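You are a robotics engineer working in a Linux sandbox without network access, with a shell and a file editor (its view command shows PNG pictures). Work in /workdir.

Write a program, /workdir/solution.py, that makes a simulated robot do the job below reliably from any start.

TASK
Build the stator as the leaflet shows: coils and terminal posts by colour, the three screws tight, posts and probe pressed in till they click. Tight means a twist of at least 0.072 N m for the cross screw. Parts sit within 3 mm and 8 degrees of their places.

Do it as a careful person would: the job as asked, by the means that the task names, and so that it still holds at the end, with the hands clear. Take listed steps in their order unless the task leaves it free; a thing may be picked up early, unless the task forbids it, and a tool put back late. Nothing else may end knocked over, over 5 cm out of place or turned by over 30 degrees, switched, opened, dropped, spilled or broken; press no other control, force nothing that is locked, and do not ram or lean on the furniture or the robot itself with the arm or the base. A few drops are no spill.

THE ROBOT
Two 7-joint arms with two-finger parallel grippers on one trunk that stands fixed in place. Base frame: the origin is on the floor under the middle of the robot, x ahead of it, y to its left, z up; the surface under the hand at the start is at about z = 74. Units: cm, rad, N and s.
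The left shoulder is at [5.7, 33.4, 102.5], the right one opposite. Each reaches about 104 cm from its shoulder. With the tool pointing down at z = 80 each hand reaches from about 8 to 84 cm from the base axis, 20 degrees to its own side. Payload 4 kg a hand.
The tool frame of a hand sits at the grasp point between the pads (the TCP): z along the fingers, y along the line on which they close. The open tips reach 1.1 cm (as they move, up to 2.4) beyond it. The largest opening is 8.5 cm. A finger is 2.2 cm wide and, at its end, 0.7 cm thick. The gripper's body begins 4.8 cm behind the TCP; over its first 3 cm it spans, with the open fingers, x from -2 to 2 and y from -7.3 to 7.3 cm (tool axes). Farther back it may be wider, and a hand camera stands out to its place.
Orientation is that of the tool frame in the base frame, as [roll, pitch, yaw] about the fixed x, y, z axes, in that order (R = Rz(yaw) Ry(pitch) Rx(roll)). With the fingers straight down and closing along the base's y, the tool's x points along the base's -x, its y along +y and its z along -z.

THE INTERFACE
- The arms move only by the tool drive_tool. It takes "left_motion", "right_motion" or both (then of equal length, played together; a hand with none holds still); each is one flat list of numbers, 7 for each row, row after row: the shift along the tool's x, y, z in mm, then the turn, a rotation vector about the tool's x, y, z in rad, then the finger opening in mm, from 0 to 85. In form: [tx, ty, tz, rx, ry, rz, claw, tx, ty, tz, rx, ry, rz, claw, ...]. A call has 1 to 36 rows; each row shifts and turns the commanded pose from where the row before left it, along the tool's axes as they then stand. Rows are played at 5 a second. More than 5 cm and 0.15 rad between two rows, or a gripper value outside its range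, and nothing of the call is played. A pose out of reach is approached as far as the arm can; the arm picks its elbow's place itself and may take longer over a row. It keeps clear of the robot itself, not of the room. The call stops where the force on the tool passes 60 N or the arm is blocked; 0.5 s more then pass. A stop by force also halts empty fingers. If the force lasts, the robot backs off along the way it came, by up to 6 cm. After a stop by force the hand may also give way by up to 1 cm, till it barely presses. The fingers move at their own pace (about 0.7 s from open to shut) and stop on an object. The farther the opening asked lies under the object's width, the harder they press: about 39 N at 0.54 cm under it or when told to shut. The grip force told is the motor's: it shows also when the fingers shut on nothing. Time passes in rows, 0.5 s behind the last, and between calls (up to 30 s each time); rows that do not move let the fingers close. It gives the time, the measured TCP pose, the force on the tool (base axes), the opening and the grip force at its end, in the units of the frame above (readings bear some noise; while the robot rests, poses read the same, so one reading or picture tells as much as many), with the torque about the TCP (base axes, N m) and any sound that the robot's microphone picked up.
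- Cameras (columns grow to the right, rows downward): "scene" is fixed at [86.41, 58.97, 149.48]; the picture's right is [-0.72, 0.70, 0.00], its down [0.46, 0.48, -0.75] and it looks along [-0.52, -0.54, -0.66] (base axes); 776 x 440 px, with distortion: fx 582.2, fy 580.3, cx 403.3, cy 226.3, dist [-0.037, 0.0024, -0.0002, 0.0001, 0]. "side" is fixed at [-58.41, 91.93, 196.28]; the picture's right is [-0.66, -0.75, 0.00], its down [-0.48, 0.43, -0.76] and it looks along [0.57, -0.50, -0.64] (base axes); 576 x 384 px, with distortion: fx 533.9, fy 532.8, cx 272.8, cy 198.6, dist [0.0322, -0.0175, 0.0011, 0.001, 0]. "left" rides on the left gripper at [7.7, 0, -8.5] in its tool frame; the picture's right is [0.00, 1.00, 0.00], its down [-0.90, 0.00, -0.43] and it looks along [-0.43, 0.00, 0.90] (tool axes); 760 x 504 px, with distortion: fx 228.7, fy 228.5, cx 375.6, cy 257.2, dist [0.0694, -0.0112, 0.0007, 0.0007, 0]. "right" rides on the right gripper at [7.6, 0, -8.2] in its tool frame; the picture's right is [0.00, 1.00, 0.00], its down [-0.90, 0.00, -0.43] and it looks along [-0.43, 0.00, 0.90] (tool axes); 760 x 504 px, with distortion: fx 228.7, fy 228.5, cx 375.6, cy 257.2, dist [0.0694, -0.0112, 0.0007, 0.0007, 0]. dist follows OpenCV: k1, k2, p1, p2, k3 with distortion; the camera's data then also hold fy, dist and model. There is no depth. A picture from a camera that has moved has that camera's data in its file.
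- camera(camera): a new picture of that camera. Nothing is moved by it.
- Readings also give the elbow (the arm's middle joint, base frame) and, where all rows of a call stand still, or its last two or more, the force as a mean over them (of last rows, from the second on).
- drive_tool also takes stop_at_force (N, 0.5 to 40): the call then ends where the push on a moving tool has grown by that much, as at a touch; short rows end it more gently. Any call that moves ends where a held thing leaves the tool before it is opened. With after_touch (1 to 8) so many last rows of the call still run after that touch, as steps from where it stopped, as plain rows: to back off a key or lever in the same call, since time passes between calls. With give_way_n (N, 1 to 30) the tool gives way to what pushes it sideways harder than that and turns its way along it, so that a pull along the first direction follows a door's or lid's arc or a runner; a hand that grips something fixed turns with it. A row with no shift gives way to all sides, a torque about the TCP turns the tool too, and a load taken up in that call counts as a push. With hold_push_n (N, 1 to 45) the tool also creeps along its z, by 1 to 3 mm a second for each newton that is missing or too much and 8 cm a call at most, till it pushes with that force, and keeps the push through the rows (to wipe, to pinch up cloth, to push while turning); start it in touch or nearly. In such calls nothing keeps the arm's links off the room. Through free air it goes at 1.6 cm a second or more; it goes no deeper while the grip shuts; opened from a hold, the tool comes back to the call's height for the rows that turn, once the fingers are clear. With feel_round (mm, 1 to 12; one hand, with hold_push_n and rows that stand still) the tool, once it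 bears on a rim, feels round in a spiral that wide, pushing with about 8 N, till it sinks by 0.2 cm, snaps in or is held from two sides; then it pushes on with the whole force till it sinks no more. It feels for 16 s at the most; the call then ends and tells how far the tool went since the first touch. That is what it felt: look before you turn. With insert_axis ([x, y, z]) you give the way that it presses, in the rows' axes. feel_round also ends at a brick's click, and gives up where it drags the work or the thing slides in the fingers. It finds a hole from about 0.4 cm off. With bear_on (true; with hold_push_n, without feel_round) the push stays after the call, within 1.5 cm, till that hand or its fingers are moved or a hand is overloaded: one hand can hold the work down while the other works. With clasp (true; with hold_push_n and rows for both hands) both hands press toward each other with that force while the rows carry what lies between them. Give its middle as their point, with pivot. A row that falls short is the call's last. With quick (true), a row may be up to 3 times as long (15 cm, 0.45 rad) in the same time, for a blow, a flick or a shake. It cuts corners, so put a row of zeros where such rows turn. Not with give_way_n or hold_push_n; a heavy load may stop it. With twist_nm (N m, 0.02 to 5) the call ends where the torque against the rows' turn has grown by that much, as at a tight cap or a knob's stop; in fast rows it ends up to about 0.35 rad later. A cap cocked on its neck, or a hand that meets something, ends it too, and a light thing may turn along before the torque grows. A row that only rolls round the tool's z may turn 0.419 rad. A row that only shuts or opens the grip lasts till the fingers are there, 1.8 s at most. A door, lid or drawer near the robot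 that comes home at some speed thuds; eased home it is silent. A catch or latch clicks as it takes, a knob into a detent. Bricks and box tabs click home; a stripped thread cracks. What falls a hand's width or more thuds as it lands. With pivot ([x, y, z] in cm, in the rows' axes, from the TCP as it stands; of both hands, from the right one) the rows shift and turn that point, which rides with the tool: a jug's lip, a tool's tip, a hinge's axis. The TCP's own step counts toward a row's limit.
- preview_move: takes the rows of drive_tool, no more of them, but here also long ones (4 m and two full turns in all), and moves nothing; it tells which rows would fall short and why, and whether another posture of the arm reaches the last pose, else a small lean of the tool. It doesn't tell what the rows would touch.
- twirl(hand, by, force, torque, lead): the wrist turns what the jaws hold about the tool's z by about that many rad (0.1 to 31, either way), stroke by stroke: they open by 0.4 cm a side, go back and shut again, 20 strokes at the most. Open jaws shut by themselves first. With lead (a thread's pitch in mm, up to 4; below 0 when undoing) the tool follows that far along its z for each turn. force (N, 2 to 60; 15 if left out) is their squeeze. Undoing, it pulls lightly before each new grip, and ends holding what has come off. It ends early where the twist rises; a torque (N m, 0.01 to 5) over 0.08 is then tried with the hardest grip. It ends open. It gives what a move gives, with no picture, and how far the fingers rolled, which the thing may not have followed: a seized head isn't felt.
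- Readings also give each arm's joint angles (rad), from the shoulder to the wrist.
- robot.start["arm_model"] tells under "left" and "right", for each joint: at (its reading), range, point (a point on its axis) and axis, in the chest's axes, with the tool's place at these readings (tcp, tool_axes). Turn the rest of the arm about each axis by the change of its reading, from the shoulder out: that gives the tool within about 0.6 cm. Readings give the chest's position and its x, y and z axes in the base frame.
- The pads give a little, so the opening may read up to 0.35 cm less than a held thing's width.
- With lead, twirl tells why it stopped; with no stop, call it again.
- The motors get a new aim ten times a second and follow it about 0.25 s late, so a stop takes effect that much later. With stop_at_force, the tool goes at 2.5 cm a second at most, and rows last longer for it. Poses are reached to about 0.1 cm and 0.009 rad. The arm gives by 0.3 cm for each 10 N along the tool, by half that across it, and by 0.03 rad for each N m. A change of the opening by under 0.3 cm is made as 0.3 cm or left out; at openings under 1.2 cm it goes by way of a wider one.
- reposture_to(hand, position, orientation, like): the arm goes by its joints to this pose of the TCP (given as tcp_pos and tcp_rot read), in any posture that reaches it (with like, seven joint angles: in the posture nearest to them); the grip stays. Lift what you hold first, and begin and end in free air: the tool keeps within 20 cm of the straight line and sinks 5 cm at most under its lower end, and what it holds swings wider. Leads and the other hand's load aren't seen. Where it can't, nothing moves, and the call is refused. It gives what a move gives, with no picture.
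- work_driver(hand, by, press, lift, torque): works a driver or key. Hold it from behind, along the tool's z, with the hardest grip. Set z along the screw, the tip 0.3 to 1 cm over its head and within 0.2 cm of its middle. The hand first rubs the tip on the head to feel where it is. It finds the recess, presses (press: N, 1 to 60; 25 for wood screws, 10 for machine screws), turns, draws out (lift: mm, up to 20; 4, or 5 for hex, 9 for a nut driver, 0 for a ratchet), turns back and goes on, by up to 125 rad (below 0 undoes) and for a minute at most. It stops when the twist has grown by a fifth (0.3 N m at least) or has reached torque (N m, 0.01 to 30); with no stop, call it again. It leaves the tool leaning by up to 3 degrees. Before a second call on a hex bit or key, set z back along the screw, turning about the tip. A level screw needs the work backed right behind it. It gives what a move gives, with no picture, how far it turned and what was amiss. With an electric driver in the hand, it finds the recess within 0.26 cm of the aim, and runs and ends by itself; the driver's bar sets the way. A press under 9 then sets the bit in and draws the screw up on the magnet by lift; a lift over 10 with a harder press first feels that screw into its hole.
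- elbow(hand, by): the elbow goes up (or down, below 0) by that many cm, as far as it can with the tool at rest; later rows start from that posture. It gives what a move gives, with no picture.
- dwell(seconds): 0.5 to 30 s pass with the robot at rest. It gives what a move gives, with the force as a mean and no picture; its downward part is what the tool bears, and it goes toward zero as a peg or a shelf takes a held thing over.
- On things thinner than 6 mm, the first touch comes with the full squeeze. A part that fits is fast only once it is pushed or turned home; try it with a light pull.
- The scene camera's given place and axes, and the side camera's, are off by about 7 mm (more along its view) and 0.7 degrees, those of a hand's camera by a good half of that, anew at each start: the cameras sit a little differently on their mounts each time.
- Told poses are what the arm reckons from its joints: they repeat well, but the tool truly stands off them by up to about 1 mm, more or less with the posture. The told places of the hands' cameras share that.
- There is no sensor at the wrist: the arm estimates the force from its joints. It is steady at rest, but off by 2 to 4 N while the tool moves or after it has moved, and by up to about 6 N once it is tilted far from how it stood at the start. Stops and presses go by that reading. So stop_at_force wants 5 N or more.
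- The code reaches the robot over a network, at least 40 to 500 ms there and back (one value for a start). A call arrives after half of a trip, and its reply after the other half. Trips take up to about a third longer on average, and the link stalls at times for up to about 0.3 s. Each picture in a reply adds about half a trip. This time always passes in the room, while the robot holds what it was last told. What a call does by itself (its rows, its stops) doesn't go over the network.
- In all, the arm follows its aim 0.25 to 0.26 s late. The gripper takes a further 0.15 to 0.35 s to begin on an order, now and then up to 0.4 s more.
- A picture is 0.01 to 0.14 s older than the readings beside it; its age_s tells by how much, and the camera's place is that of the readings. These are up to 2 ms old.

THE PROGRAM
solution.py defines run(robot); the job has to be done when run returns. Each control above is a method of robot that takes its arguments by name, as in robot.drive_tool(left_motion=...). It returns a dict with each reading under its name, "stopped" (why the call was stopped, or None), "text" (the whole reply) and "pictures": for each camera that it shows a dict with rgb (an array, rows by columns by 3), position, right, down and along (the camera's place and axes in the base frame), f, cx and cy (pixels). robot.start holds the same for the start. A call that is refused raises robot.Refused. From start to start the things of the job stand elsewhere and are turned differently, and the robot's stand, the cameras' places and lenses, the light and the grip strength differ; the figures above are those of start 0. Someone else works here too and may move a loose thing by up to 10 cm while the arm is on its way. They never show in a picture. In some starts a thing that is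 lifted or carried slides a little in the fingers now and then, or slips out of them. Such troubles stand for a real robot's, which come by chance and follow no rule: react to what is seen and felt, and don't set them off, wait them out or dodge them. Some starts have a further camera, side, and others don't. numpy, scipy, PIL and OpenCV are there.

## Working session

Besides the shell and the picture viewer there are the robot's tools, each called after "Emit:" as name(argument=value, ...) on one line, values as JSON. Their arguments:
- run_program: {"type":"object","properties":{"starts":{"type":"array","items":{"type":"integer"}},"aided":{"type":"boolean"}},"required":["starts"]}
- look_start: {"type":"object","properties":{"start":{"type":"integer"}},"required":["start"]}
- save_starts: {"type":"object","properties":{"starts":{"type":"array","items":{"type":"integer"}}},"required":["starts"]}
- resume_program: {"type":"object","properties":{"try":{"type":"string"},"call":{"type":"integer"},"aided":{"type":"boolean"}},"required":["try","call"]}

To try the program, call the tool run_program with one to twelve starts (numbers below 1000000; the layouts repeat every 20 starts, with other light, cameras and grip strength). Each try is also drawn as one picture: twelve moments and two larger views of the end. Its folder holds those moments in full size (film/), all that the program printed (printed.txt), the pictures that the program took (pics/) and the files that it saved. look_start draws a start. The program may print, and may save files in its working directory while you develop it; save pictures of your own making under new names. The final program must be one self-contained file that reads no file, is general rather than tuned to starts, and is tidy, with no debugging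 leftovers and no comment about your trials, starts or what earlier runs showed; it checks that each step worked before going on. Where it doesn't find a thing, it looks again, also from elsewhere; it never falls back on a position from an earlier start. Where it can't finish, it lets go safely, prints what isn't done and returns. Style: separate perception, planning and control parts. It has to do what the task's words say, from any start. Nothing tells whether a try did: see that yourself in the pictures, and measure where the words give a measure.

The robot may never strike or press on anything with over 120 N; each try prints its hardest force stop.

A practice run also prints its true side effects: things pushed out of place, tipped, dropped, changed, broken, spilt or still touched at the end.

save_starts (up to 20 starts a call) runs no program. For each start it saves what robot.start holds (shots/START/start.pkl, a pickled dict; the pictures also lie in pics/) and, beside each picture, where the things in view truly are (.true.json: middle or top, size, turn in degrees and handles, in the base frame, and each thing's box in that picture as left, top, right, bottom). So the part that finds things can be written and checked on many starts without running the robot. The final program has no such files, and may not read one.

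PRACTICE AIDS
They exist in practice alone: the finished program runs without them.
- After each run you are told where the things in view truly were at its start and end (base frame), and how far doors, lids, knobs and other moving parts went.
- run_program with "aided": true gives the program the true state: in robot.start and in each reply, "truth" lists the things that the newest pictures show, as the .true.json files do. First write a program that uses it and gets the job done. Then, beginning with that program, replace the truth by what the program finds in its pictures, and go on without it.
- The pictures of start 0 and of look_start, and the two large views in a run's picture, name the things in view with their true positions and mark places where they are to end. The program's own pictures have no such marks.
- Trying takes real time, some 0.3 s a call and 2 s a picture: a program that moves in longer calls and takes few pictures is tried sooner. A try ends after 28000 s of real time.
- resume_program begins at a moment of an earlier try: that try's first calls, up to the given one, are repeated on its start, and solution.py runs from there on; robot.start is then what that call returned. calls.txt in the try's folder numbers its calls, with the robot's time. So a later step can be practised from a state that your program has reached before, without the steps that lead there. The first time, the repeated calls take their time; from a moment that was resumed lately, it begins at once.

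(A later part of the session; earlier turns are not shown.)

```bash
cd /workdir; cat src/50_job.py
```

```text
# ======================================================================================
# The job
# ======================================================================================

TRIES = 8
PRESS_FORCES = (20, 28, 36, 45)
TIGHT, THREAD_TURN, THREAD_LENGTH = 0.15, 38.0, 0.5


def nudge(count):
    """Nothing at the first try, then small shifts to all sides."""
    return shift(*polar(0.13 * min(count, 1), 2.4 * count))


class Job:
    """The leaflet's steps. Each can be begun anew after a setback."""

    def __init__(self, robot):
        self.rig, self.scene = Rig(robot), Scene()
        self.mover = Mover(self.rig, self.scene)
        self.lookout = Lookout(self.mover)
        self.handler = Handler(self.lookout)
        self.pegs, self.clicks_before, self.turned = {}, {}, Counter()

    def steps(self):
        steps = [("finding the parts", self.lookout.survey)]
        steps += [(f"{colour} coil {k}", partial(self.fit_coil, colour)) for colour in POCKETS for k in (1, 2)]
        steps.append(("ring", self.fit_ring))
        steps += [(f"screw {k}", partial(self.fit_screw, hole)) for k, hole in enumerate(SCREW_HOLES, 1)]
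        steps += [(f"tightening screw {k}", partial(self.tighten, hole)) for k, hole in enumerate(SCREW_HOLES, 1)]
        steps.append(("putting the screwdriver back", self.put_back_driver))
        return steps + [(hole.kind.name, partial(self.fit_till_click, hole)) for hole in CLICK_HOLES]

    def attempt(self, name, work):
        """Tells whether a step gets done within its tries."""
        for _ in range(TRIES):
            try:
                work()
                return True
            except Setback as setback:
                print(f"{name}: {setback}")
                note("SETBACK", name, setback)
                self.recover(setback)
                if isinstance(setback, Missing):
                    break
        return False

    def recover(self, setback):
        """Empties the hands and looks at what may have changed."""
        lost = None
        for _ in range(4):
            lost = setback.thing if isinstance(setback, Lost) else lost
            try:
                self.handler.free_hands()
                if lost:
                    self.lookout.follow(lost)
                if self.scene.loose(HOUSING):
                    self.lookout.review_housing()
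                return
            except Setback as another:
                note("SETBACK in recovery", another)
                setback = another

    def finish(self):
        """Lets go of what is still held, low over the bench if there's no better way, and clears the hands."""
        for arm in self.rig.arms:
            with contextlib.suppress(Setback):
                if arm.load:
                    arm.glide(raised(arm.pose, self.scene.bench - arm.pose[2, 3]), 0.5, stop_at_force=6)
                    self.handler.let_go(arm, 1.5)
                    arm.rise(HOVER)
        for arm in self.rig.arms:
            with contextlib.suppress(Setback):
                self.mover.park(arm)

    # ---- Coils and ring ----

    def fit_coil(self, colour):
        seats = [upright(0, 0, COIL_SEAT, angle) for angle in POCKETS[colour]]
        free = [seat for seat in seats if not any(np.allclose(seat, part.pose) for part in self.scene.fitted)]
        self.set_in(COILS[colour], free, self.lower_coil)

    def fit_ring(self):
        self.set_in(RING, [shift(z=PILLAR_TOP)], self.lower_ring)

    def bring(self, kind, seats):
        """Holds a part above one of its seats. One that has toppled or is out of the way is set up anew first."""
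        for _ in range(8):
            things, housing = self.lookout.find(kind), self.scene.housing
            goals = [housing.pose @ seat for seat in seats]
            plan = self.handler.plan_transfer([thing for thing in things if thing.stands], goals, housing)
            if not plan:
                self.handler.restage(things)
            elif self.handler.pick(plan):
                self.mover.send(plan.arm, raised(plan.arm.tool_for(goals[plan.goal]), HOVER), plan.last)
                return plan
        raise Setback(f"the {kind.name} couldn't be picked up")

    def set_in(self, kind, seats, lower):
        """Lowers a part into a seat and sees that it lies there; if not, it is lifted and tried again."""
        plan = self.bring(kind, seats)
        arm, seat = plan.arm, seats[plan.goal]
        for count in range(7):
            self.lookout.check_housing(self.lookout.check_load(arm))
            pose = self.scene.housing.pose @ seat
            above = raised(arm.tool_for(pose), HOVER)
            if lower(arm, pose @ nudge(count)):
                self.handler.let_go(arm, 0.5)
                arm.glide(raised(arm.pose, above[2, 3] - arm.pose[2, 3]), 2.0)
                found = self.lookout.check_seat(arm, kind, seat)
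                if found is None:
                    self.scene.fitted.append(Thing(kind, seat))
                    return
                grasp = replace(plan.grasp, opening=plan.grasp.width + 0.8)
                arm.grip(grasp.opening)
                self.mover.send(arm, raised(found @ grasp.tool, HOVER))
                self.handler.take(arm, Thing(kind, found), grasp)
            arm.rise(above[2, 3] - arm.pose[2, 3])
        raise Setback(f"the {kind.name} won't go into its place")

    @staticmethod
    def lower_coil(arm, pose):
        """Tells whether it gets into its pocket. A fingertip may meet the next coil; then it falls the last bit."""
        entry, tool = arm.tool_for(pose @ shift(x=-0.1)), arm.tool_for(pose @ shift(x=0.03))
        arm.glide(raised(entry, HOVER - 1))
        arm.settle(raised(entry, HOVER - 1))
        arm.glide(raised(entry, 1.75), 0.5, stop_at_force=8)
        note("entered", (arm.pose - entry)[:3, 3], arm.force)
        if arm.pose[2, 3] - tool[2, 3] > 2.05:
            return False
        arm.glide(raised(tool, 1.7), 0.3, stop_at_force=8)
        arm.glide(raised(tool, -0.3), 0.3, stop_at_force=7)
        note("lowered", (arm.pose - tool)[:3, 3], arm.force)
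        return True

    @staticmethod
    def lower_ring(arm, pose):
        """Tells whether it gets down over the coils' pins."""
        height = arm.touch(arm.tool_for(pose), 1.5, -0.3)
        note("lowered", (arm.pose - arm.tool_for(pose))[:3, 3], arm.force)
        return height < 0.5

    # ---- Screws, posts and probe ----

    def insert(self, hole):
        """Stands a peg in its hole."""
        peg, hover, holds = hole.kind.peg, hole.depth + 2.5, []
        for arm, lean in itertools.product(self.rig.arms, rad([0, 8, -8, 16, -16])):
            head = head_grasp(peg, lean)
            tools = [self.scene.seat(hole) @ grasp.tool for grasp in spun(head)]
            cost = head.cost + plan_stance(arm, self.mover.planner(arm), tools, head.width + 0.6, hover).cost
            holds += [(arm, replace(head, cost=cost))] if np.isfinite(cost) else []
        arm = self.handler.take_by_head(hole.kind, holds)
        tools = [self.scene.seat(hole) @ grasp.tool for grasp in spun(Grasp(inverse(arm.load.pose), 0, 0), 24)]
        self.mover.go_over(plan_stance(arm, self.mover.planner(arm), tools, arm.gap + 0.6, hover), hover)
        self.clicks_before[hole] = self.rig.clicks
        for count in range(4):
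            self.lookout.check_housing(self.lookout.check_load(arm))
            seat = self.scene.seat(hole) @ nudge(count)
            tool = arm.tool_for(along(UP, seat[:3, 3], arm.held.pose[:3, 0]))
            height = arm.touch(tool, hole.depth + 0.5, -0.3)
            note("inserted", (arm.pose - tool)[:3, 3], arm.force)
            if height > hole.depth - 0.4:
                arm.push(8, 3, feel_round=4)
                height = arm.pose[2, 3] - tool[2, 3]
                note("felt", (arm.pose - tool)[:3, 3], arm.force)
            if height < hole.depth - 0.4:
                self.pegs[hole] = Thing(hole.kind, inverse(self.scene.housing.pose) @ self.scene.seat(hole))
                self.scene.fitted.append(self.pegs[hole])
                self.handler.let_go(arm, 0.6)
                arm.rise(peg.length - peg.neck + 2.5)
                return
            arm.rise(hover - height)
        raise Setback(f"the {peg.name} won't go into its hole")

    def finger_on(self, hole):
        """Sets shut fingertips on the head of a peg, which is first put into its hole. Gives the arm."""
        if hole not in self.pegs:
            self.insert(hole)
        top, proud = apply(self.scene.seat(hole), hole.kind.peg.length * UP), 0.15
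        stance = self.mover.handiest(plan_poke(arm, self.mover.planner(arm), top + proud * UP, fingertip(0) * UP, 0,
                                               hole.depth + 1.5) for arm in self.rig.arms)
        self.mover.go_over(stance, hole.depth + 1.5)
        stance.arm.grip(0)
        height = stance.arm.touch(stance.tool, hole.depth + 0.3, -0.9) + proud
        note("head at", hole.kind.name, round(height, 2), stance.arm.force, round(stance.cost, 2))
        if height < -0.6:
            self.scene.fitted.remove(self.pegs.pop(hole))
            raise Lost(Thing(hole.kind, self.scene.seat(hole)))
        return stance.arm

    def fit_screw(self, hole):
        self.finger_on(hole).rise(4)

    def fit_till_click(self, hole):
        arm = self.finger_on(hole)
        for force in PRESS_FORCES:
            if self.rig.clicks == self.clicks_before[hole]:
                z = arm.pose[:3, 3]
                arm.push(force, 12, give_way_n=2)
                note("pushed", force, arm.pose[:3, 3] - z, arm.force)
        arm.rise(5)
        if self.rig.clicks == self.clicks_before[hole]:
            raise Setback(f"the {hole.kind.name} didn't click")

    # ---- The screwdriver ----

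    def head_of(self, hole):
        """The top of a screw, as far as it has been driven."""
        sunk = THREAD_LENGTH * min(self.turned[hole] / THREAD_TURN, 1)
        return apply(self.scene.seat(hole), (SCREW.length - sunk) * UP)

    def take_driver(self, holes):
        """Gets the driver into the hand that can hold it most upright over some screws."""
        head, holds = head_grasp(DRIVER, 0), []
        for arm in self.rig.arms:
            cost = max(plan_poke(arm, self.mover.planner(arm), self.head_of(hole), inverse(head.tool)[:3, 3],
                                 head.width, 2.5).cost for hole in holes)
            holds += [(arm, replace(head, cost=cost))] if np.isfinite(cost) else []
        return self.handler.take_by_head(SCREWDRIVER, holds)

    def gauge_driver(self, arm):
        """Finds the driver's tip: its depth by touching the bench, and its offset by sight."""
        spots = self.scene.free_spots(5)
        costs = distance(spots, arm.pose[:3, 3]) + 3 * np.maximum(distance(spots, arm.kinematics.shoulder) - 62, 0)
        for spot in spots[np.argsort(costs)[:60:12]]:
            stance = plan_poke(arm, self.mover.planner(arm), spot, arm.load.pose[:3, 3], arm.gap, 3)
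            if np.isfinite(stance.cost):
                self.mover.go_over(stance, 3)
                height = arm.touch(stance.tool, 1.5, -1.5)
                arm.rise(3)
                if abs(height) < 1.3:
                    arm.load.pose = shift(z=height) @ arm.load.pose
                found = bit_in_view(arm.look(), arm.load.pose)
                note("bit", round(height, 2), round(found.share, 2), found.pose[:3, 3])
                if abs(height) < 1.3 and found.share > 0.65:
                    arm.load.pose = found.pose
                    note_truth(self.rig, arm.held)
                    return
        raise Setback("the screwdriver's tip can't be made out")

    def set_driver_on(self, arm, hole):
        """Holds the driver's tip just over a screw's head."""
        tip = arm.load.pose[:3, 3]
        stance = plan_poke(arm, self.mover.planner(arm), self.head_of(hole), tip, arm.gap, 2.5)
        self.mover.go_over(stance, 2.5)
        self.lookout.check_housing(arm.look().behind(arm.held.solids))
        tool = shift(*(self.head_of(hole) + 0.6 * UP - apply(stance.tool, tip))) @ stance.tool
        arm.glide(tool, 1.0)
        arm.settle(tool)
        note("aim", arm.held.pose[:3, 3], "lean", round(np.degrees(angle_between(arm.pose[:3, 2], -UP)), 1), arm.joints)
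        note_truth(self.rig, Thing(SCREWS, self.scene.seat(hole)))

    def drive_screw(self, arm, hole):
        """Tells whether the screw has been run down and has twice in a row resisted the twist."""
        resisted = 0
        for _ in range(8):
            reply = self.rig.call("work_driver", hand=arm.name, by=60, press=10, lift=4, torque=TIGHT)
            self.turned[hole] += reply.get("turned") or 0
            resisted = resisted + 1 if "twist" in (reply["stopped"] or "") else 0
            if resisted == 2 or reply["stopped"] and not resisted:
                break
        arm.rise(3)
        return resisted == 2 and self.turned[hole] > 0.6 * THREAD_TURN

    def tighten(self, hole):
        holders = [arm for arm in self.rig.arms if arm.load]
        arm = holders[0] if holders else self.take_driver(SCREW_HOLES[SCREW_HOLES.index(hole):])
        for _ in range(4):
            self.gauge_driver(arm)
            self.set_driver_on(arm, hole)
            if self.drive_screw(arm, hole):
                return
        raise Setback("the screw doesn't get tight")

    def put_back_driver(self):
        home = Thing(SCREWDRIVER, self.handler.homes[SCREWDRIVER])
        for arm in [arm for arm in self.rig.arms if arm.load]:
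            taker = self.handler.pass_back(arm)
            if not self.handler.put_down(taker, [home.pose]):
                self.handler.set_aside(taker)
        for _ in range(6):
            driver = self.lookout.find(SCREWDRIVER)[0]
            if not self.lookout.confirm(self.lookout.look_at(driver.middle, 14), driver):
                continue
            length, angle = apart(driver.pose, home.pose)
            note("driver home", round(length, 2), round(angle, 2))
            if distance(driver.middle, home.middle) < 2.5 and angle < 0.25:
                return
            plan = self.handler.plan_transfer([driver], [home.pose])
            if not plan:
                self.handler.restage([driver])
            elif self.handler.pick(plan) and not self.handler.put_down(plan.arm, [home.pose]):
                self.handler.set_aside(plan.arm)
        raise Setback("the screwdriver isn't back in its place")


def run(robot):
    job = Job(robot)
    steps = job.steps()
    steps = restore(job, steps)
    while steps and job.attempt(*steps[0]):
        steps.pop(0)
        checkpoint(job, steps)
    job.finish()
    print("Not done: " + ", ".join(name for name, _ in steps) if steps else "The stator is built.")
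```

```bash
cd /workdir; cat src/24_scene.py
```

```text
@dataclass(eq=False)
class Kind:
    """A sort of thing: how many there are, how it looks and what room it takes, in its own frame.

    Rest is its pose in the frame of its pattern, which lies on the bench. Balls cover it when carried.
    """
    name: str
    count: int
    pattern: Pattern
    outline: object
    solids: list
    balls: np.ndarray = None
    middle: tuple = (0, 0, 0)
    rest: np.ndarray = None
    peg: Peg = None


def coil_kind(colour):
    fan = rad(np.linspace(-27, 27, 4))
    outline = np.r_[polar(COIL_OUTER + 0.05, fan), polar(COIL_INNER, fan[[3, 0]])]
    return Kind(colour + " coil", 2, coil_pattern(colour), coil_outline(colour),
                [solid(outline, 0, COIL_TOP), drum(polar(PIN_CIRCLE, 0), 0.15, 0, PIN_TOP)],
                np.array([(3.4, y, z, 1.5) for y in (-0.8, 0.8) for z in (1.2, 4.0)]), COIL_MIDDLE, np.eye(4))


def ring_kind():
    solids = [drum(0, RING_OUTER, 0, RING_TOP)] + [drum(ear, 0.8, 0, RING_TOP) for ear in polar(EAR_CIRCLE, EARS)]
    solids += [drum(polar(SOCKET_CIRCLE, angle), 0.76, 0, SOCKET_TOP) for angle in SOCKETS.values()]
    return Kind("ring", 1, ring_pattern(), ring_outline, solids,
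                np.c_[circle(5.8, 12, 0.9), np.full(12, 1.1)], rest=np.eye(4))


def peg_kind(peg, count=1, pattern=None, outline=None):
    balls = [(0, 0, z, radius) for low, high, radius, _ in peg.sections
             for z in np.linspace(low, high, int(high - low) // 2 + 3)[1:-1]]
    return Kind(peg.name, count, pattern or peg_pattern(peg), outline or peg_outline(peg),
                [drum(0, radius, low, high) for low, high, radius, _ in peg.sections],
                np.array(balls), peg.middle, lying(peg), peg)


HOUSING = Kind("housing", 1, housing_pattern(True), housing_outline,
               [box((-PLATE_HALF, -PLATE_HALF, 0), (PLATE_HALF, PLATE_HALF, PLATE_TOP)), drum(0, 5.3, 0, RIM_TOP),
                drum(PROBE_HOLE, 0.8, 0, PROBE_HOLE[2])]
               + [drum(ear, 0.7, 0, PILLAR_TOP) for ear in polar(EAR_CIRCLE, EARS)], rest=np.eye(4))
RACK = Kind("rack", 1, rack_pattern(), rack_outline,
            [box((-RACK_LENGTH / 2, -RACK_WIDTH / 2, 0), (RACK_LENGTH / 2, RACK_WIDTH / 2, RACK_TOP)),
             box((-13.9, -RACK_WIDTH / 2, 0), (13.9, RACK_WIDTH / 2, 0.6))], rest=np.eye(4))
LEAFLET = Kind("leaflet", 1, leaflet_pattern(), leaflet_outline,
               placed(turn(x=np.pi / 2), [solid([(-9.9, 0), (9.9, 0), (5.9, 26.8), (5.2, 26.8)], -21.2, 21.2)]))
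COILS = {colour: coil_kind(colour) for colour in POCKETS}
RING = ring_kind()
SCREWS = peg_kind(SCREW, 3)
SCREWDRIVER = peg_kind(DRIVER, 1, driver_pattern(), driver_outline)
TERMINALS = {colour: peg_kind(peg) for colour, peg in POSTS.items()}
SENSOR = peg_kind(PROBE)
BIG_TO_SMALL = [HOUSING, RACK, RING, SCREWDRIVER, *COILS.values(), SENSOR, *TERMINALS.values(), SCREWS]


@dataclass(eq=False)
class Hole:
    """Where a peg goes: the place of its tip, in the frame of ring or housing, and how deep that lies."""
    kind: Kind
    tip: np.ndarray
    depth: float
    in_ring: bool = True


SCREW_HOLES = [Hole(SCREWS, polar(EAR_CIRCLE, angle, -0.3), RING_TOP + 0.3) for angle in EARS]
CLICK_HOLES = [Hole(TERMINALS[colour], polar(SOCKET_CIRCLE, angle, SOCKET_TOP - 0.9), 0.9)
               for colour, angle in SOCKETS.items()] + [Hole(SENSOR, PROBE_HOLE - 2.4 * UP, 2.4, False)]


@dataclass(eq=False)
class Thing:
    """A thing that was seen: how well it matched, from how far, and in how many views."""
    kind: Kind
    pose: np.ndarray
    score: float = 1.0
    range: float = 0.0
    views: int = 1

    @property
    def middle(self):
        return apply(self.pose, self.kind.middle)

    @property
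    def solids(self):
        return placed(self.pose, self.kind.solids)

    @property
    def stands(self):
        return self.pose[2, 2] > 0.8


def settled(views, kind, pose):
    """Fits a thing that rests on the bench to views. Thin shafts, like ends and arcs need several beginnings."""
    pivot = shift(*apply(pose, kind.middle))
    poses = [pose]
    if kind is SCREWDRIVER:
        poses += [about(apply(pose, DRIVER.waist * UP), turn(z=yaw)) @ pose for yaw in rad([-4, -2, 2, 4])]
    if kind in TERMINALS.values():
        poses.append(about(pivot[:3, 3], turn(z=np.pi)) @ pose)
    if kind in COILS.values():
        poses += [pose @ turn(z=yaw) for yaw in rad([-14, -7, 7, 14])]
    return best_of(fit(views, kind.outline, first, [0.4, 0.4, 0.04, 0, 0, 0.12], pivot=pivot) for first in poses)


def best_of(fits):
    return max(fits, key=lambda result: result.share)


def in_fingers(views, kind, tool, pose, play):
    """Fits a held part, given and found in the tool frame. It may have slid or tipped between the pads."""
    grip = tool @ shift(z=fingertip(views[0].gap) - 0.5)
    firm = fit(views, kind.outline, tool @ pose, play, (3, 2, 1.5), grip)
    if firm.share < 0.75:
        slid = best_of(fit(views, kind.outline, grip @ shift(x, 0, z) @ turn(y=tip) @ inverse(grip) @ tool @ pose,
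                           [0.3, 0.04, 0.3, 0.015, 0.1, 0.015], (6, 4, 3, 2, 1.5), grip)
                       for x, z, tip in ((0, 0, 0), (0.4, 0, 0), (-0.4, 0, 0), (0, 0.5, 0), (0, 0, 0.15), (0, 0, -0.15)))
        if slid.share > firm.share + 0.12:
            firm = slid
    return Fit(inverse(tool) @ firm.pose, firm.share, firm.sureness)


def bit_in_view(view, pose):
    """Fits the held driver's end, seen against the bench. It tips about the place where the pads hold it."""
    grip = view.tool @ shift(z=fingertip(view.gap) - 1.2)
    firsts = [grip @ turn(x, y) @ inverse(grip) @ view.tool @ pose
              for x in np.linspace(-0.075, 0.075, 7) for y in np.linspace(-0.12, 0.12, 9)]
    found = best_of(fit([view], bit_outline, first, [0, 0, 0, 0.03, 0.03, 0], (4, 3, 2, 1.5), grip) for first in firsts)
    return Fit(inverse(view.tool) @ found.pose, found.share, found.sureness)


def in_seat(view, kind, seat):
    """Fits a part that was let go at its seat; it may have stuck higher up."""
    return best_of(fit([view], kind.outline, raised(seat, height), [0.3, 0.3, 0.3, 0.04, 0.04, 0.05],
                       pivot=shift(*apply(seat, kind.middle))) for height in (0, 0.8, 1.6))


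def calibrate_colours(views):
    """Sets a camera's white balance so that the bench, which fills most of these views, looks as usual."""
    colours = []
    for view in views:
        spots = grid(np.arange(32, 75), view.eye[1] + np.arange(-30, 31), BENCH)
        colours.append(view.sample(view.rgb, view.project(spots[view.sees(spots, 0.5)])))
    colours = np.concatenate(colours) + 1.0
    gains = np.array(BENCH_COLOUR) / np.median(colours / colours[:, 1:2], 0)
    views[0].mount.gains = np.clip(gains, 0.65, 1.5).astype(np.float32)
    for view in views:
        view.maps.clear()


def calibrate_by_pads(views):
    """Finds where a hand's camera sits from where the finger pads show."""
    sightings = [(view, pads_outline(view.gap), lambda six, v=view: inverse(v.told @ step(six)) @ v.tool, False)
                 for view in views]
    tries = [refine(sightings, [0.6, 0.6, 1.0, 0, 0, 0], (8, 5, 3, 2, 1.5), (x, y, z, 0, 0, 0))
             for x, y, z in itertools.product((0, -0.45, 0.45), (-0.25, 0.25), (0, -1, 1))]
    views[0].mount.error = max(tries, key=lambda result: result[1])[0]


def calibrate_by_housing(views, housing):
    """Finds how a hand's camera sits and where the housing is, from views at several yaws."""
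    mount, sightings = views[0].mount, []
    for view in views:
        def seen(numbers, view=view):
            return inverse(view.told @ step(numbers[:6]))

        sightings += [(view, housing_outline, lambda n, seen=seen: seen(n) @ housing @ step(n[6:]), True),
                      (view, pads_outline(view.gap), lambda n, seen=seen, v=view: seen(n) @ v.tool, False)]
    spreads = [0.6, 0.6, 1.0, 0.01, 0.01, 0.01, 0.5, 0.5, 0.5, 0.003, 0.003, 0.05]
    numbers, share, _ = refine(sightings, spreads, (6, 4, 3, 2, 2, 1.5, 1.5), np.r_[mount.error, np.zeros(6)])
    if share < 0.45:
        raise Setback("the housing doesn't look as it should")
    mount.error = numbers[:6]
    pose = housing @ step(numbers[6:])
    return upright(*pose[:3, 3], yaw_of(pose))


class Scene:
    """What is known of the bench: the loose things, and what has been fitted into the housing."""

    CELLS = np.stack(np.meshgrid(np.arange(10.0, 105), np.arange(-85.0, 86), indexing="ij"), -1)

    def __init__(self):
        self.bench = BENCH
        self.things, self.fitted = [], []
        self.bare = np.zeros(self.CELLS.shape[:2], bool)

    def wanted(self, kind):
        """How many of a kind must still lie about."""
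        return kind.count - sum(thing.kind is kind for thing in self.fitted)

    def loose(self, kind):
        """The likeliest things of a kind, as many as are wanted at most."""
        things = [thing for thing in self.things if thing.kind is kind]
        return sorted(things, key=lambda thing: -thing.score - 0.04 * min(thing.views, 4))[:self.wanted(kind)]

    def misses(self, kind):
        return len(self.loose(kind)) < self.wanted(kind)

    @property
    def housing(self):
        return self.loose(HOUSING)[0]

    @property
    def ring(self):
        """The fitted ring, or None."""
        return next((part for part in self.fitted if part.kind is RING), None)

    def seat(self, hole):
        """The pose of a peg in its hole."""
        return self.housing.pose @ (self.ring.pose if hole.in_ring else np.eye(4)) @ shift(*hole.tip)

    def seated(self):
        """The fitted parts, in the base frame."""
        return [Thing(part.kind, self.housing.pose @ part.pose) for part in self.fitted]

    def solids(self, without=None, kinds=(LEAFLET, *BIG_TO_SMALL)):
        """The room that things take; the fitted parts go with the housing."""
        things = [thing for kind in kinds for thing in self.loose(kind) if thing is not without]
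        if any(thing.kind is HOUSING for thing in things):
            things += self.seated()
        return [planes for thing in things for planes in thing.solids]

    def unseen(self):
        """Room to keep out of: at first all of the bench, later either side, where other work may stand."""
        sides = self.CELLS[0, self.bare.sum(0) > 15, 1]
        top = self.bench + LEAFLET_TOP[2]
        if not len(sides):
            return [box((20, -200, 0), (200, 200, top))]
        return [box((20, -200, 0), (200, sides.min() - 12, top)), box((20, sides.max() + 12, 0), (200, 200, top))]

    def on_bench(self, spots, radius):
        """The share of bare bench around each spot."""
        cells = np.round(np.asarray(spots)[..., None, :2] + circle(radius, 12, 0)[:, :2] - self.CELLS[0, 0])
        inside = ((cells >= 0) & (cells < self.bare.shape)).all(-1)
        cells = np.clip(cells, 0, np.array(self.bare.shape) - 1).astype(int)
        return (self.bare[cells[..., 0], cells[..., 1]] & inside).mean(-1)

    def free_spots(self, radius):
        """Places on the bench with bare room around them."""
        spots = self.CELLS[::2, ::2][self.bare[::2, ::2]]
        spots = np.c_[spots, np.full(len(spots), self.bench)]
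        spots = spots[(self.on_bench(spots, radius + 1) > 0.8) & (self.on_bench(spots, radius / 2) > 0.8)]
        return spots[room_from(self.solids(), spots + 0.3 * UP) > radius]

    def note_bench(self, view):
        spots = np.concatenate([self.CELLS, np.full(self.bare.shape + (1,), self.bench)], -1)
        self.bare |= view.sees(spots, 0.3) & (view.shows("bench", view.project(spots)) > 0.6)

    def find_leaflet(self, views):
        places = np.array(list(itertools.product(np.arange(50, 112, 2.0), np.arange(-36, 37, 3.0),
                                                 rad(np.arange(-42, 43, 7.0)))))
        scores = agreement(views, LEAFLET.pattern, places, self.bench)
        score, (x, y, yaw) = max((climb(views, LEAFLET.pattern, places[k], self.bench, 1.5)
                                  for k in np.argsort(-scores)[:6]), key=lambda pair: pair[0])
        if score > 0.5:
            pose = upright(x, y, self.bench, yaw)
            pose = fit(views, leaflet_outline, pose, [1, 1, 0, 0, 0, 0.05], (8, 5, 3, 2)).pose
            self.things = [thing for thing in self.things if thing.kind is not LEAFLET]
            self.things.append(Thing(LEAFLET, pose, score))

    def sight(self, view, kind, centre=None, within=np.inf):
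        """The things of a kind that a view shows on the bench, but not on or behind bigger things."""
        bigger = BIG_TO_SMALL[:BIG_TO_SMALL.index(kind)] + [LEAFLET]
        if kind.peg is None or kind is SCREWDRIVER:
            bigger = [other for other in bigger if other is not RACK]
        others = self.solids(kinds=bigger) if kind is not HOUSING else []

        def allowed(spots):
            near = np.flatnonzero((distance(spots, view.eye) < 1.5 * (view.eye[2] - self.bench))
                                  & (distance(spots, spots if centre is None else centre) < within))
            near = near[self.on_bench(spots[near], 2 + kind.pattern.size / 2) > 0.3]
            return near[~crosses(others, view.eye, spots[near], 0.5 if kind is SCREWS else 0.15)]

        things = []
        for match, pose in search(view, kind.pattern, self.bench, allowed, 2 * self.wanted(kind) + 1):
            if match > 0.28:
                fitted = settled([view], kind, pose @ kind.rest)
                things.append(Thing(kind, fitted.pose, (match + fitted.share) / 2))
        things = [thing for thing in things if thing.score > (0.7 if kind is SCREWS else 0.54)]
        for driver in self.loose(SCREWDRIVER) if kind is SCREWS else ():
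            shaft = apply(driver.pose, np.arange(-1, 11, 0.5)[:, None] * UP)
            things = [thing for thing in things if not self.lines_up(view, thing.middle, shaft)]
        if kind.peg and kind is not SCREWDRIVER:
            things += [thing for thing in self.in_rack(view, kind)
                       if centre is None or distance(thing.middle, centre) < within]
        for thing in things:
            thing.range = np.linalg.norm(thing.middle - view.eye)
        return things

    @staticmethod
    def lines_up(view, point, others):
        """Whether a view shows a point next to one of some others."""
        return distance(view.on_plane(view.project(others), point[2]), point).min() < 1.2

    def in_rack(self, view, kind):
        """The pegs of a kind that stand in the rack. A screw shows by hiding its hole."""
        if not self.loose(RACK):
            return []
        holes = apply(self.loose(RACK)[0].pose, RACK_HOLES)
        ways = holes - view.eye
        seen = view.sees(holes, 0.5) & (np.linalg.norm(ways, axis=1) < np.minimum(50, -1.4 * ways[:, 2]))
        if kind is SCREWS:
            seen &= ~crosses(self.solids(kinds=(SENSOR, *TERMINALS.values())), view.eye, holes, 0.4)
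            grey = view.image.min(2)
            dots = view.sample(grey, view.project(holes[:, None] + grid(*[np.linspace(-0.2, 0.2, 5)] * 2, 0)))
            white = np.median(view.sample(grey, view.project(holes[:, None] + circle(1.1, 8, 0))), 1)
            depth = (1 - dots.min(1) / white) * np.linalg.norm(ways, axis=1)
            seen &= white > 140
            usual = np.percentile(depth[seen], 65) if seen.sum() >= 3 else 0
            scores = 0.9 - 0.55 * depth / usual if usual > 6 else np.zeros(len(holes))
        else:
            low, high, radius, colour = max(kind.peg.sections, key=lambda section: section[1] - section[0]
                                            if section[3] != "steel" else 0)
            body = np.concatenate([circle(0.8 * radius, 8, RACK_FLOOR - RACK_TOP + z)
                                   for z in np.linspace(low, high, 5)[1:-1]])
            share = {name: view.shows(name, view.project(holes[:, None] + body)).mean(1)
                     for name in (colour, "red", "blue")}
            scores = 0.9 * ramp(share[colour], 0, 0.3)
            if colour == "yellow":
                scores *= ramp(share["red"] + share["blue"], 0.15, 0.05)
        return [Thing(kind, shift(*hole[:2], self.bench + RACK_FLOOR), score)
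                for hole, score in zip(holes[seen], scores[seen]) if score > 0.55]

    def merge(self, new):
        """Adds a sighting; of two at one place, the nearer and better one counts."""
        for old in self.things:
            if old.kind is new.kind and distance(old.middle, new.middle) < 0.5 + 0.6 * new.kind.pattern.size:
                old.views += 1
                if new.score - 0.004 * new.range > old.score - 0.004 * old.range:
                    old.pose, old.score, old.range = new.pose, new.score, new.range
                return
        self.things.append(new)

    def take_in(self, views, kinds):
        """Looks for kinds of things in views."""
        for view in views:
            self.note_bench(view)
        for kind in (kind for kind in BIG_TO_SMALL if kind in kinds and self.wanted(kind)):
            for view in views:
                for thing in self.sight(view, kind):
                    self.merge(thing)
            if kind in (HOUSING, RACK):
                for thing in self.loose(kind):
                    thing.pose = fit(views, kind.outline, thing.pose, [0.5, 0.5, 0, 0, 0, 0.05], (4, 3, 2)).pose

    def check(self, view, thing):
        """Finds a thing again in a close view; it may have been moved. Forgets it if it isn't there."""
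        for other in self.loose(RACK) + self.loose(SCREWDRIVER):
            if other is not thing and distance(other.middle, thing.middle) < 18:
                found = settled([view], other.kind, other.pose)
                other.pose = found.pose if found.share > 0.5 else other.pose
        rivals = [other.middle for other in self.loose(thing.kind) if other is not thing]
        found = [new for new in self.sight(view, thing.kind, thing.middle, 15)
                 if all(distance(new.middle, rival) > 1.5 for rival in rivals)]
        if not found:
            self.things.remove(thing)
            return False
        best = max(found, key=lambda new: new.score - 0.01 * distance(new.middle, thing.middle))
        thing.pose, thing.score, thing.range, thing.views = best.pose, best.score, best.range, 4
        self.things = [other for other in self.things if other is thing or other.kind is not thing.kind
                       or distance(other.middle, thing.middle) > 1.5]
        return True

    def check_housing(self, view):
        """Corrects the poses of housing and ring by a close view. Tells whether the housing has been moved."""
        found, moved = self.fit_stator(view, self.housing.pose), False
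        if found.share < 0.45:
            places = search(view, housing_pattern(not self.ring), self.bench,
                            lambda spots: distance(spots, self.housing.middle) < 20, 3)
            best = best_of([found] + [self.fit_stator(view, pose) for _, pose in places])
            found, moved = best, best.share > 0.45 and best is not found
        if found.share > 0.45:
            self.housing.pose = found.pose
            if self.ring:
                ring = fit([view.behind(self.hiding())], ring_outline, found.pose @ self.ring.pose,
                           [0.1, 0.1, 0, 0, 0, 0.02], (3, 2, 1.5))
                self.ring.pose = inverse(found.pose) @ ring.pose if ring.share > 0.5 else self.ring.pose
        return moved

    def hiding(self):
        """The solids of the fitted parts that hide some of housing and ring."""
        return [planes for part in self.seated() if part.kind is not RING for planes in part.solids]

    def fit_stator(self, view, pose):
        """Fits the housing, as far as it is built."""
        def with_ring(eye):
            ring = self.ring.pose
            return joined([plate_outline(eye), ring_outline(apply(inverse(ring), eye)).moved(ring)])

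        hiding = placed(pose @ inverse(self.housing.pose), self.hiding())
        return fit([view.behind(hiding)], with_ring if self.ring else housing_outline, pose,
                   [0.3, 0.3, 0.06, 0, 0, 0.03])
```

```bash
cd /workdir; cat dev/fake.py dev/dry.py dev/hooks.py dev/build.py
```

```text
from lib import *
SC=ld('/workdir/tmp/scenes.pkl'); KINDS={k.name:k for k in [LEAFLET,*BIG_TO_SMALL]}
class FakeRobot:
    class Refused(Exception): pass
    def __init__(s,n): s.start=ld(f'/workdir/shots/{n}/start.pkl')
def scene_of(n,scene=None):
    sc=scene or Scene(); d=SC[n]; sc.things=[Thing(KINDS[a],b,c) for a,b,c in d['things']]; sc.bare=d['bare']; return sc
"""Kinematic dry run of the whole job on surveyed layouts (no pictures, no physics): dry.py layouts..."""
from fake import *
import lib
LOG=[]
def _note(*a):
    if a[0] in ('pick','SETBACK','put down','aim','SETBACK in recovery'): LOG.append(a)
lib.note=_note; lib.note_truth=lambda *a:None
class Kin(FakeRobot):
    def __init__(s,n):
        super().__init__(n); s.t=0
    def bind(s,rig): s.rig=rig; s.state={a.name:[a.pose.copy(),a.joints.copy(),a.gap] for a in rig.arms}
    def reply(s,**k):
        r=dict(stopped=None,text='',**k)
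        for n,(p,q,g) in s.state.items():
            with warnings.catch_warnings():
                warnings.simplefilter('ignore'); e=Rotation.from_matrix(p[:3,:3]).as_euler('xyz')
            r.update({n+'_tcp_pos':p[:3,3],n+'_tcp_rot':e,n+'_joint angles':q,n+'_ft_force':[0,0,0],n+'_finger_gap':g})
        return r
    def drive_tool(s,left_motion=None,right_motion=None,**o):
        n='left' if left_motion else 'right'; st=s.state[n]; arm=getattr(s.rig,n)
        for row in np.reshape(left_motion or right_motion,(-1,7)):
            assert np.linalg.norm(row[:3])<=50 and np.linalg.norm(row[3:6])<=.15
            st[0]=st[0]@shift(*row[:3]/10)@turn(*row[3:6]); q,ok=arm.kinematics.solve(st[0],st[1],8); st[1]=q[0]; s.t+=.2
            if not ok[0]: LOG.append(('SHORT',n,st[0][:3,3].round()))
        if not arm.load: st[2]=row[6]/10
        s.t+=.7
        if 'give_way_n' in o: s.rig.clicks+=1
        return s.reply()
    def reposture_to(s,hand,position,orientation,like):
        st=s.state[hand]; s.t+=hop_time(st[1],np.array(like)); st[0]=frame(Rotation.from_euler('xyz',orientation).as_matrix(),position); st[1]=np.array(like); return s.reply()
    def work_driver(s,**k): s.t+=80; r=s.reply(turned=20); r['stopped']='twist'; return r
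def close_on(self,w): self.claw=max(w-.8,0); self.gap=self.rig.robot.state[self.name][2]=w; return True
def touch(self,tool,first,last): self.glide(tool,1.0); self.rig.robot.t+=4; return 0.0
Arm.close_on=close_on; Arm.touch=touch
class V:
    def behind(s,x): return s
Arm.look=lambda s:V()
Lookout.confirm=lambda s,v,t:True; Lookout.check_load=lambda s,a:None; Lookout.check_housing=lambda s,v:None; Lookout.check_seat=lambda s,*a:None; Lookout.review_housing=lambda s:None
def follow(s,t): s.scene.things.append(Thing(t.kind,upright(*t.middle[:2],74,1.0)@t.kind.rest))
Lookout.follow=follow; Lookout.search=lambda *a:None
lib.bit_in_view=lambda v,p:Fit(p,1,None)
def dry(n,change=None):
    LOG.clear(); t=time.time(); r=Kin(n); job=Job(r); r.bind(job.rig); scene_of(n,job.scene)
    if change: change(job.scene)
    for a in job.rig.arms: a.grip(2.0); job.mover.park(a)
    steps=job.steps()[1:]; lib.TRIES=2
    while steps and job.attempt(*steps[0]): steps.pop(0)
    out=[]
    for a in LOG:
        if a[0]=='pick': out.append(a[1].replace(' coil','C').replace(' post','P').replace('screwdriver','DRV')[-4:].strip()+a[2][0].upper())
        elif a[0]=='put down': out.append('(down)')
        elif a[0]=='aim': out.append(f'<{a[3]:.0f}>')
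        else: out.append(str(a))
    print(n,f'sim {r.t:.0f} cpu {time.time()-t:.0f}','LEFT '+steps[0][0] if steps else 'ok',' '.join(out)[:700],flush=True)
if __name__=='__main__':
    for n in sys.argv[1:]: dry(int(n))


import pickle as _pickle
np.set_printoptions(precision=2, suppress=True, linewidth=200)
_count = [0, 0, 0.0]
_log = open("log.txt", "w", buffering=1)
def note(*a): print(f"[{_count[1]} t={_count[2]:.0f} v{_count[0]}]", *a, file=_log)
_call = Rig.call
def _logged(self, control, **arguments):
    try:
        reply = _call(self, control, **arguments)
    except Refusal as e:
        note(f"   {control} REFUSED {e}", arguments.get("hand"), np.array(arguments.get("like", [])))
        raise
    except Lost as e:
        _count[1] += 1; note("   LOST in", control, e.thing.kind.name, e.thing.middle, [a.gap for a in self.arms])
        raise
    _count[1] += 1; _count[2] = reply.get("clock") or _count[2]
    self.last = reply
    extra = [l for l in reply["text"].splitlines() if l.strip() and not re.match(r"(clock|left_|right_|chest|(left|right) joints allow)", l)]
    extra = [l for l in extra if not reply["stopped"] or reply["stopped"] not in l]
    if control != "camera" and (reply["stopped"] or extra):
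        note(f"   {control}: {str(reply['stopped']).split('; the commanded')[0]} | {' '.join(extra)[:420]}")
    return reply
Rig.call = _logged
_look = Arm.look
def _saving(self):
    view = _look(self)
    _count[0] += 1
    r = self.rig.last
    pic = dict(r["pictures"][self.name])
    pic["rgb"] = cv2.imencode(".png", pic["rgb"])[1]
    hands = [(view.tool, view.gap), (self.other.pose, self.other.gap)]
    _pickle.dump(dict(pic=pic, hands=hands, error=self.mount.error.copy(), gains=self.mount.gains, truth=r.get("truth"), arm=self.name, joints=[a.joints for a in self.rig.arms], call=_count[1]), open(f"v{_count[0]:03d}.pkl", "wb"))
    return view
Arm.look = _saving
_KINDS = {k.name: k for k in [LEAFLET, *BIG_TO_SMALL]}
_STATE = None
def _plain(t): return t and {**t.__dict__, "kind": t.kind.name}
def _thing(d): return d and Thing(**{**d, "kind": _KINDS[d["kind"]]})
_HOLES = SCREW_HOLES + CLICK_HOLES
def note_truth(rig, thing):
    ts = [t for t in rig.last.get("truth") or [] if thing.kind.name.split()[-1] in t["name"] and distance(t["centre"], thing.middle) < 3]
    if ts:
        t = min(ts, key=lambda t: np.linalg.norm(t["centre"] - thing.middle))
        note("   truth", t["name"], np.array(t["centre"]) - thing.middle, "tilt", t["tilt"])
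def checkpoint(job, steps=()):
    sc, h = job.scene, job.handler
    m = h.meeting and {**h.meeting.__dict__, **{k: {**getattr(h.meeting, k).__dict__} for k in ("waist", "level", "head", "above")}}
    for k in ("level", "above") if m else (): m[k]["arm"] = m[k]["arm"].name
    state = dict(things=[_plain(t) for t in sc.things], fitted=[_plain(t) for t in sc.fitted], bare=np.packbits(sc.bare), bench=sc.bench, count=_count[:],
                 arms=[dict(error=a.mount.error, gains=a.mount.gains, readings=a.mount.readings[-8:], load=_plain(a.load), claw=a.claw) for a in job.rig.arms],
                 left=len(steps), pegs={_HOLES.index(k): sc.fitted.index(v) for k, v in job.pegs.items()}, turned={_HOLES.index(k): v for k, v in job.turned.items()},
                 homes={k.name: v for k, v in h.homes.items()}, meeting=m)
    _pickle.dump(state, open(f"cp_{_count[1]}.pkl", "wb"))
    note("CHECKPOINT next:", steps[0][0] if steps else "-")
def restore(job, steps):
    if not _STATE: return steps
    import base64, zlib
    state = _pickle.loads(zlib.decompress(base64.b64decode(_STATE))); sc = job.scene
    sc.things, sc.fitted = [[_thing(d) for d in state[k]] for k in ("things", "fitted")]
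    sc.bare = np.unpackbits(state["bare"])[:sc.bare.size].reshape(sc.bare.shape).astype(bool); sc.bench = state["bench"]
    _count[1:] = state["count"][1:]
    for a, d in zip(job.rig.arms, state["arms"]):
        a.mount.error, a.mount.gains, a.mount.readings, a.load, a.claw = d["error"], d["gains"], d["readings"], _thing(d["load"]), d["claw"]
    job.pegs = {_HOLES[k]: sc.fitted[v] for k, v in state.get("pegs", {}).items()}
    job.turned.update({_HOLES[k]: v for k, v in state.get("turned", {}).items()})
    job.handler.homes = {_KINDS[k]: v for k, v in state.get("homes", {}).items()}
    m = state.get("meeting")
    if m:
        for k in ("level", "above"): m[k] = Stance(**{**m[k], "arm": getattr(job.rig, m[k]["arm"])})
        job.handler.meeting = Meeting(**{**m, "waist": Grasp(**m["waist"]), "head": Grasp(**m["head"])})
    return steps[len(steps) - state.get("left", len(steps) - len(sc.fitted) - 1):]
"""build.py dev [extra.py ...] [cp=runs/X/cp_N.pkl] | final: writes solution.py"""
import sys,glob,base64,zlib
mode=sys.argv[1]
files=sorted(glob.glob('/workdir/src/*.py'))
if mode=='dev': files+=['/workdir/dev/hooks.py']+[a for a in sys.argv[2:] if a.endswith('.py')]
text=''.join(open(f).read() for f in files)
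for a in sys.argv[2:]:
    if a.startswith('cp='): text+='_STATE = %r\n'%base64.b64encode(zlib.compress(open(a[3:],'rb').read()))
compile(text,'solution.py','exec')
open('/workdir/solution.py','w').write(text)
print(len(text.splitlines()),'lines')
```

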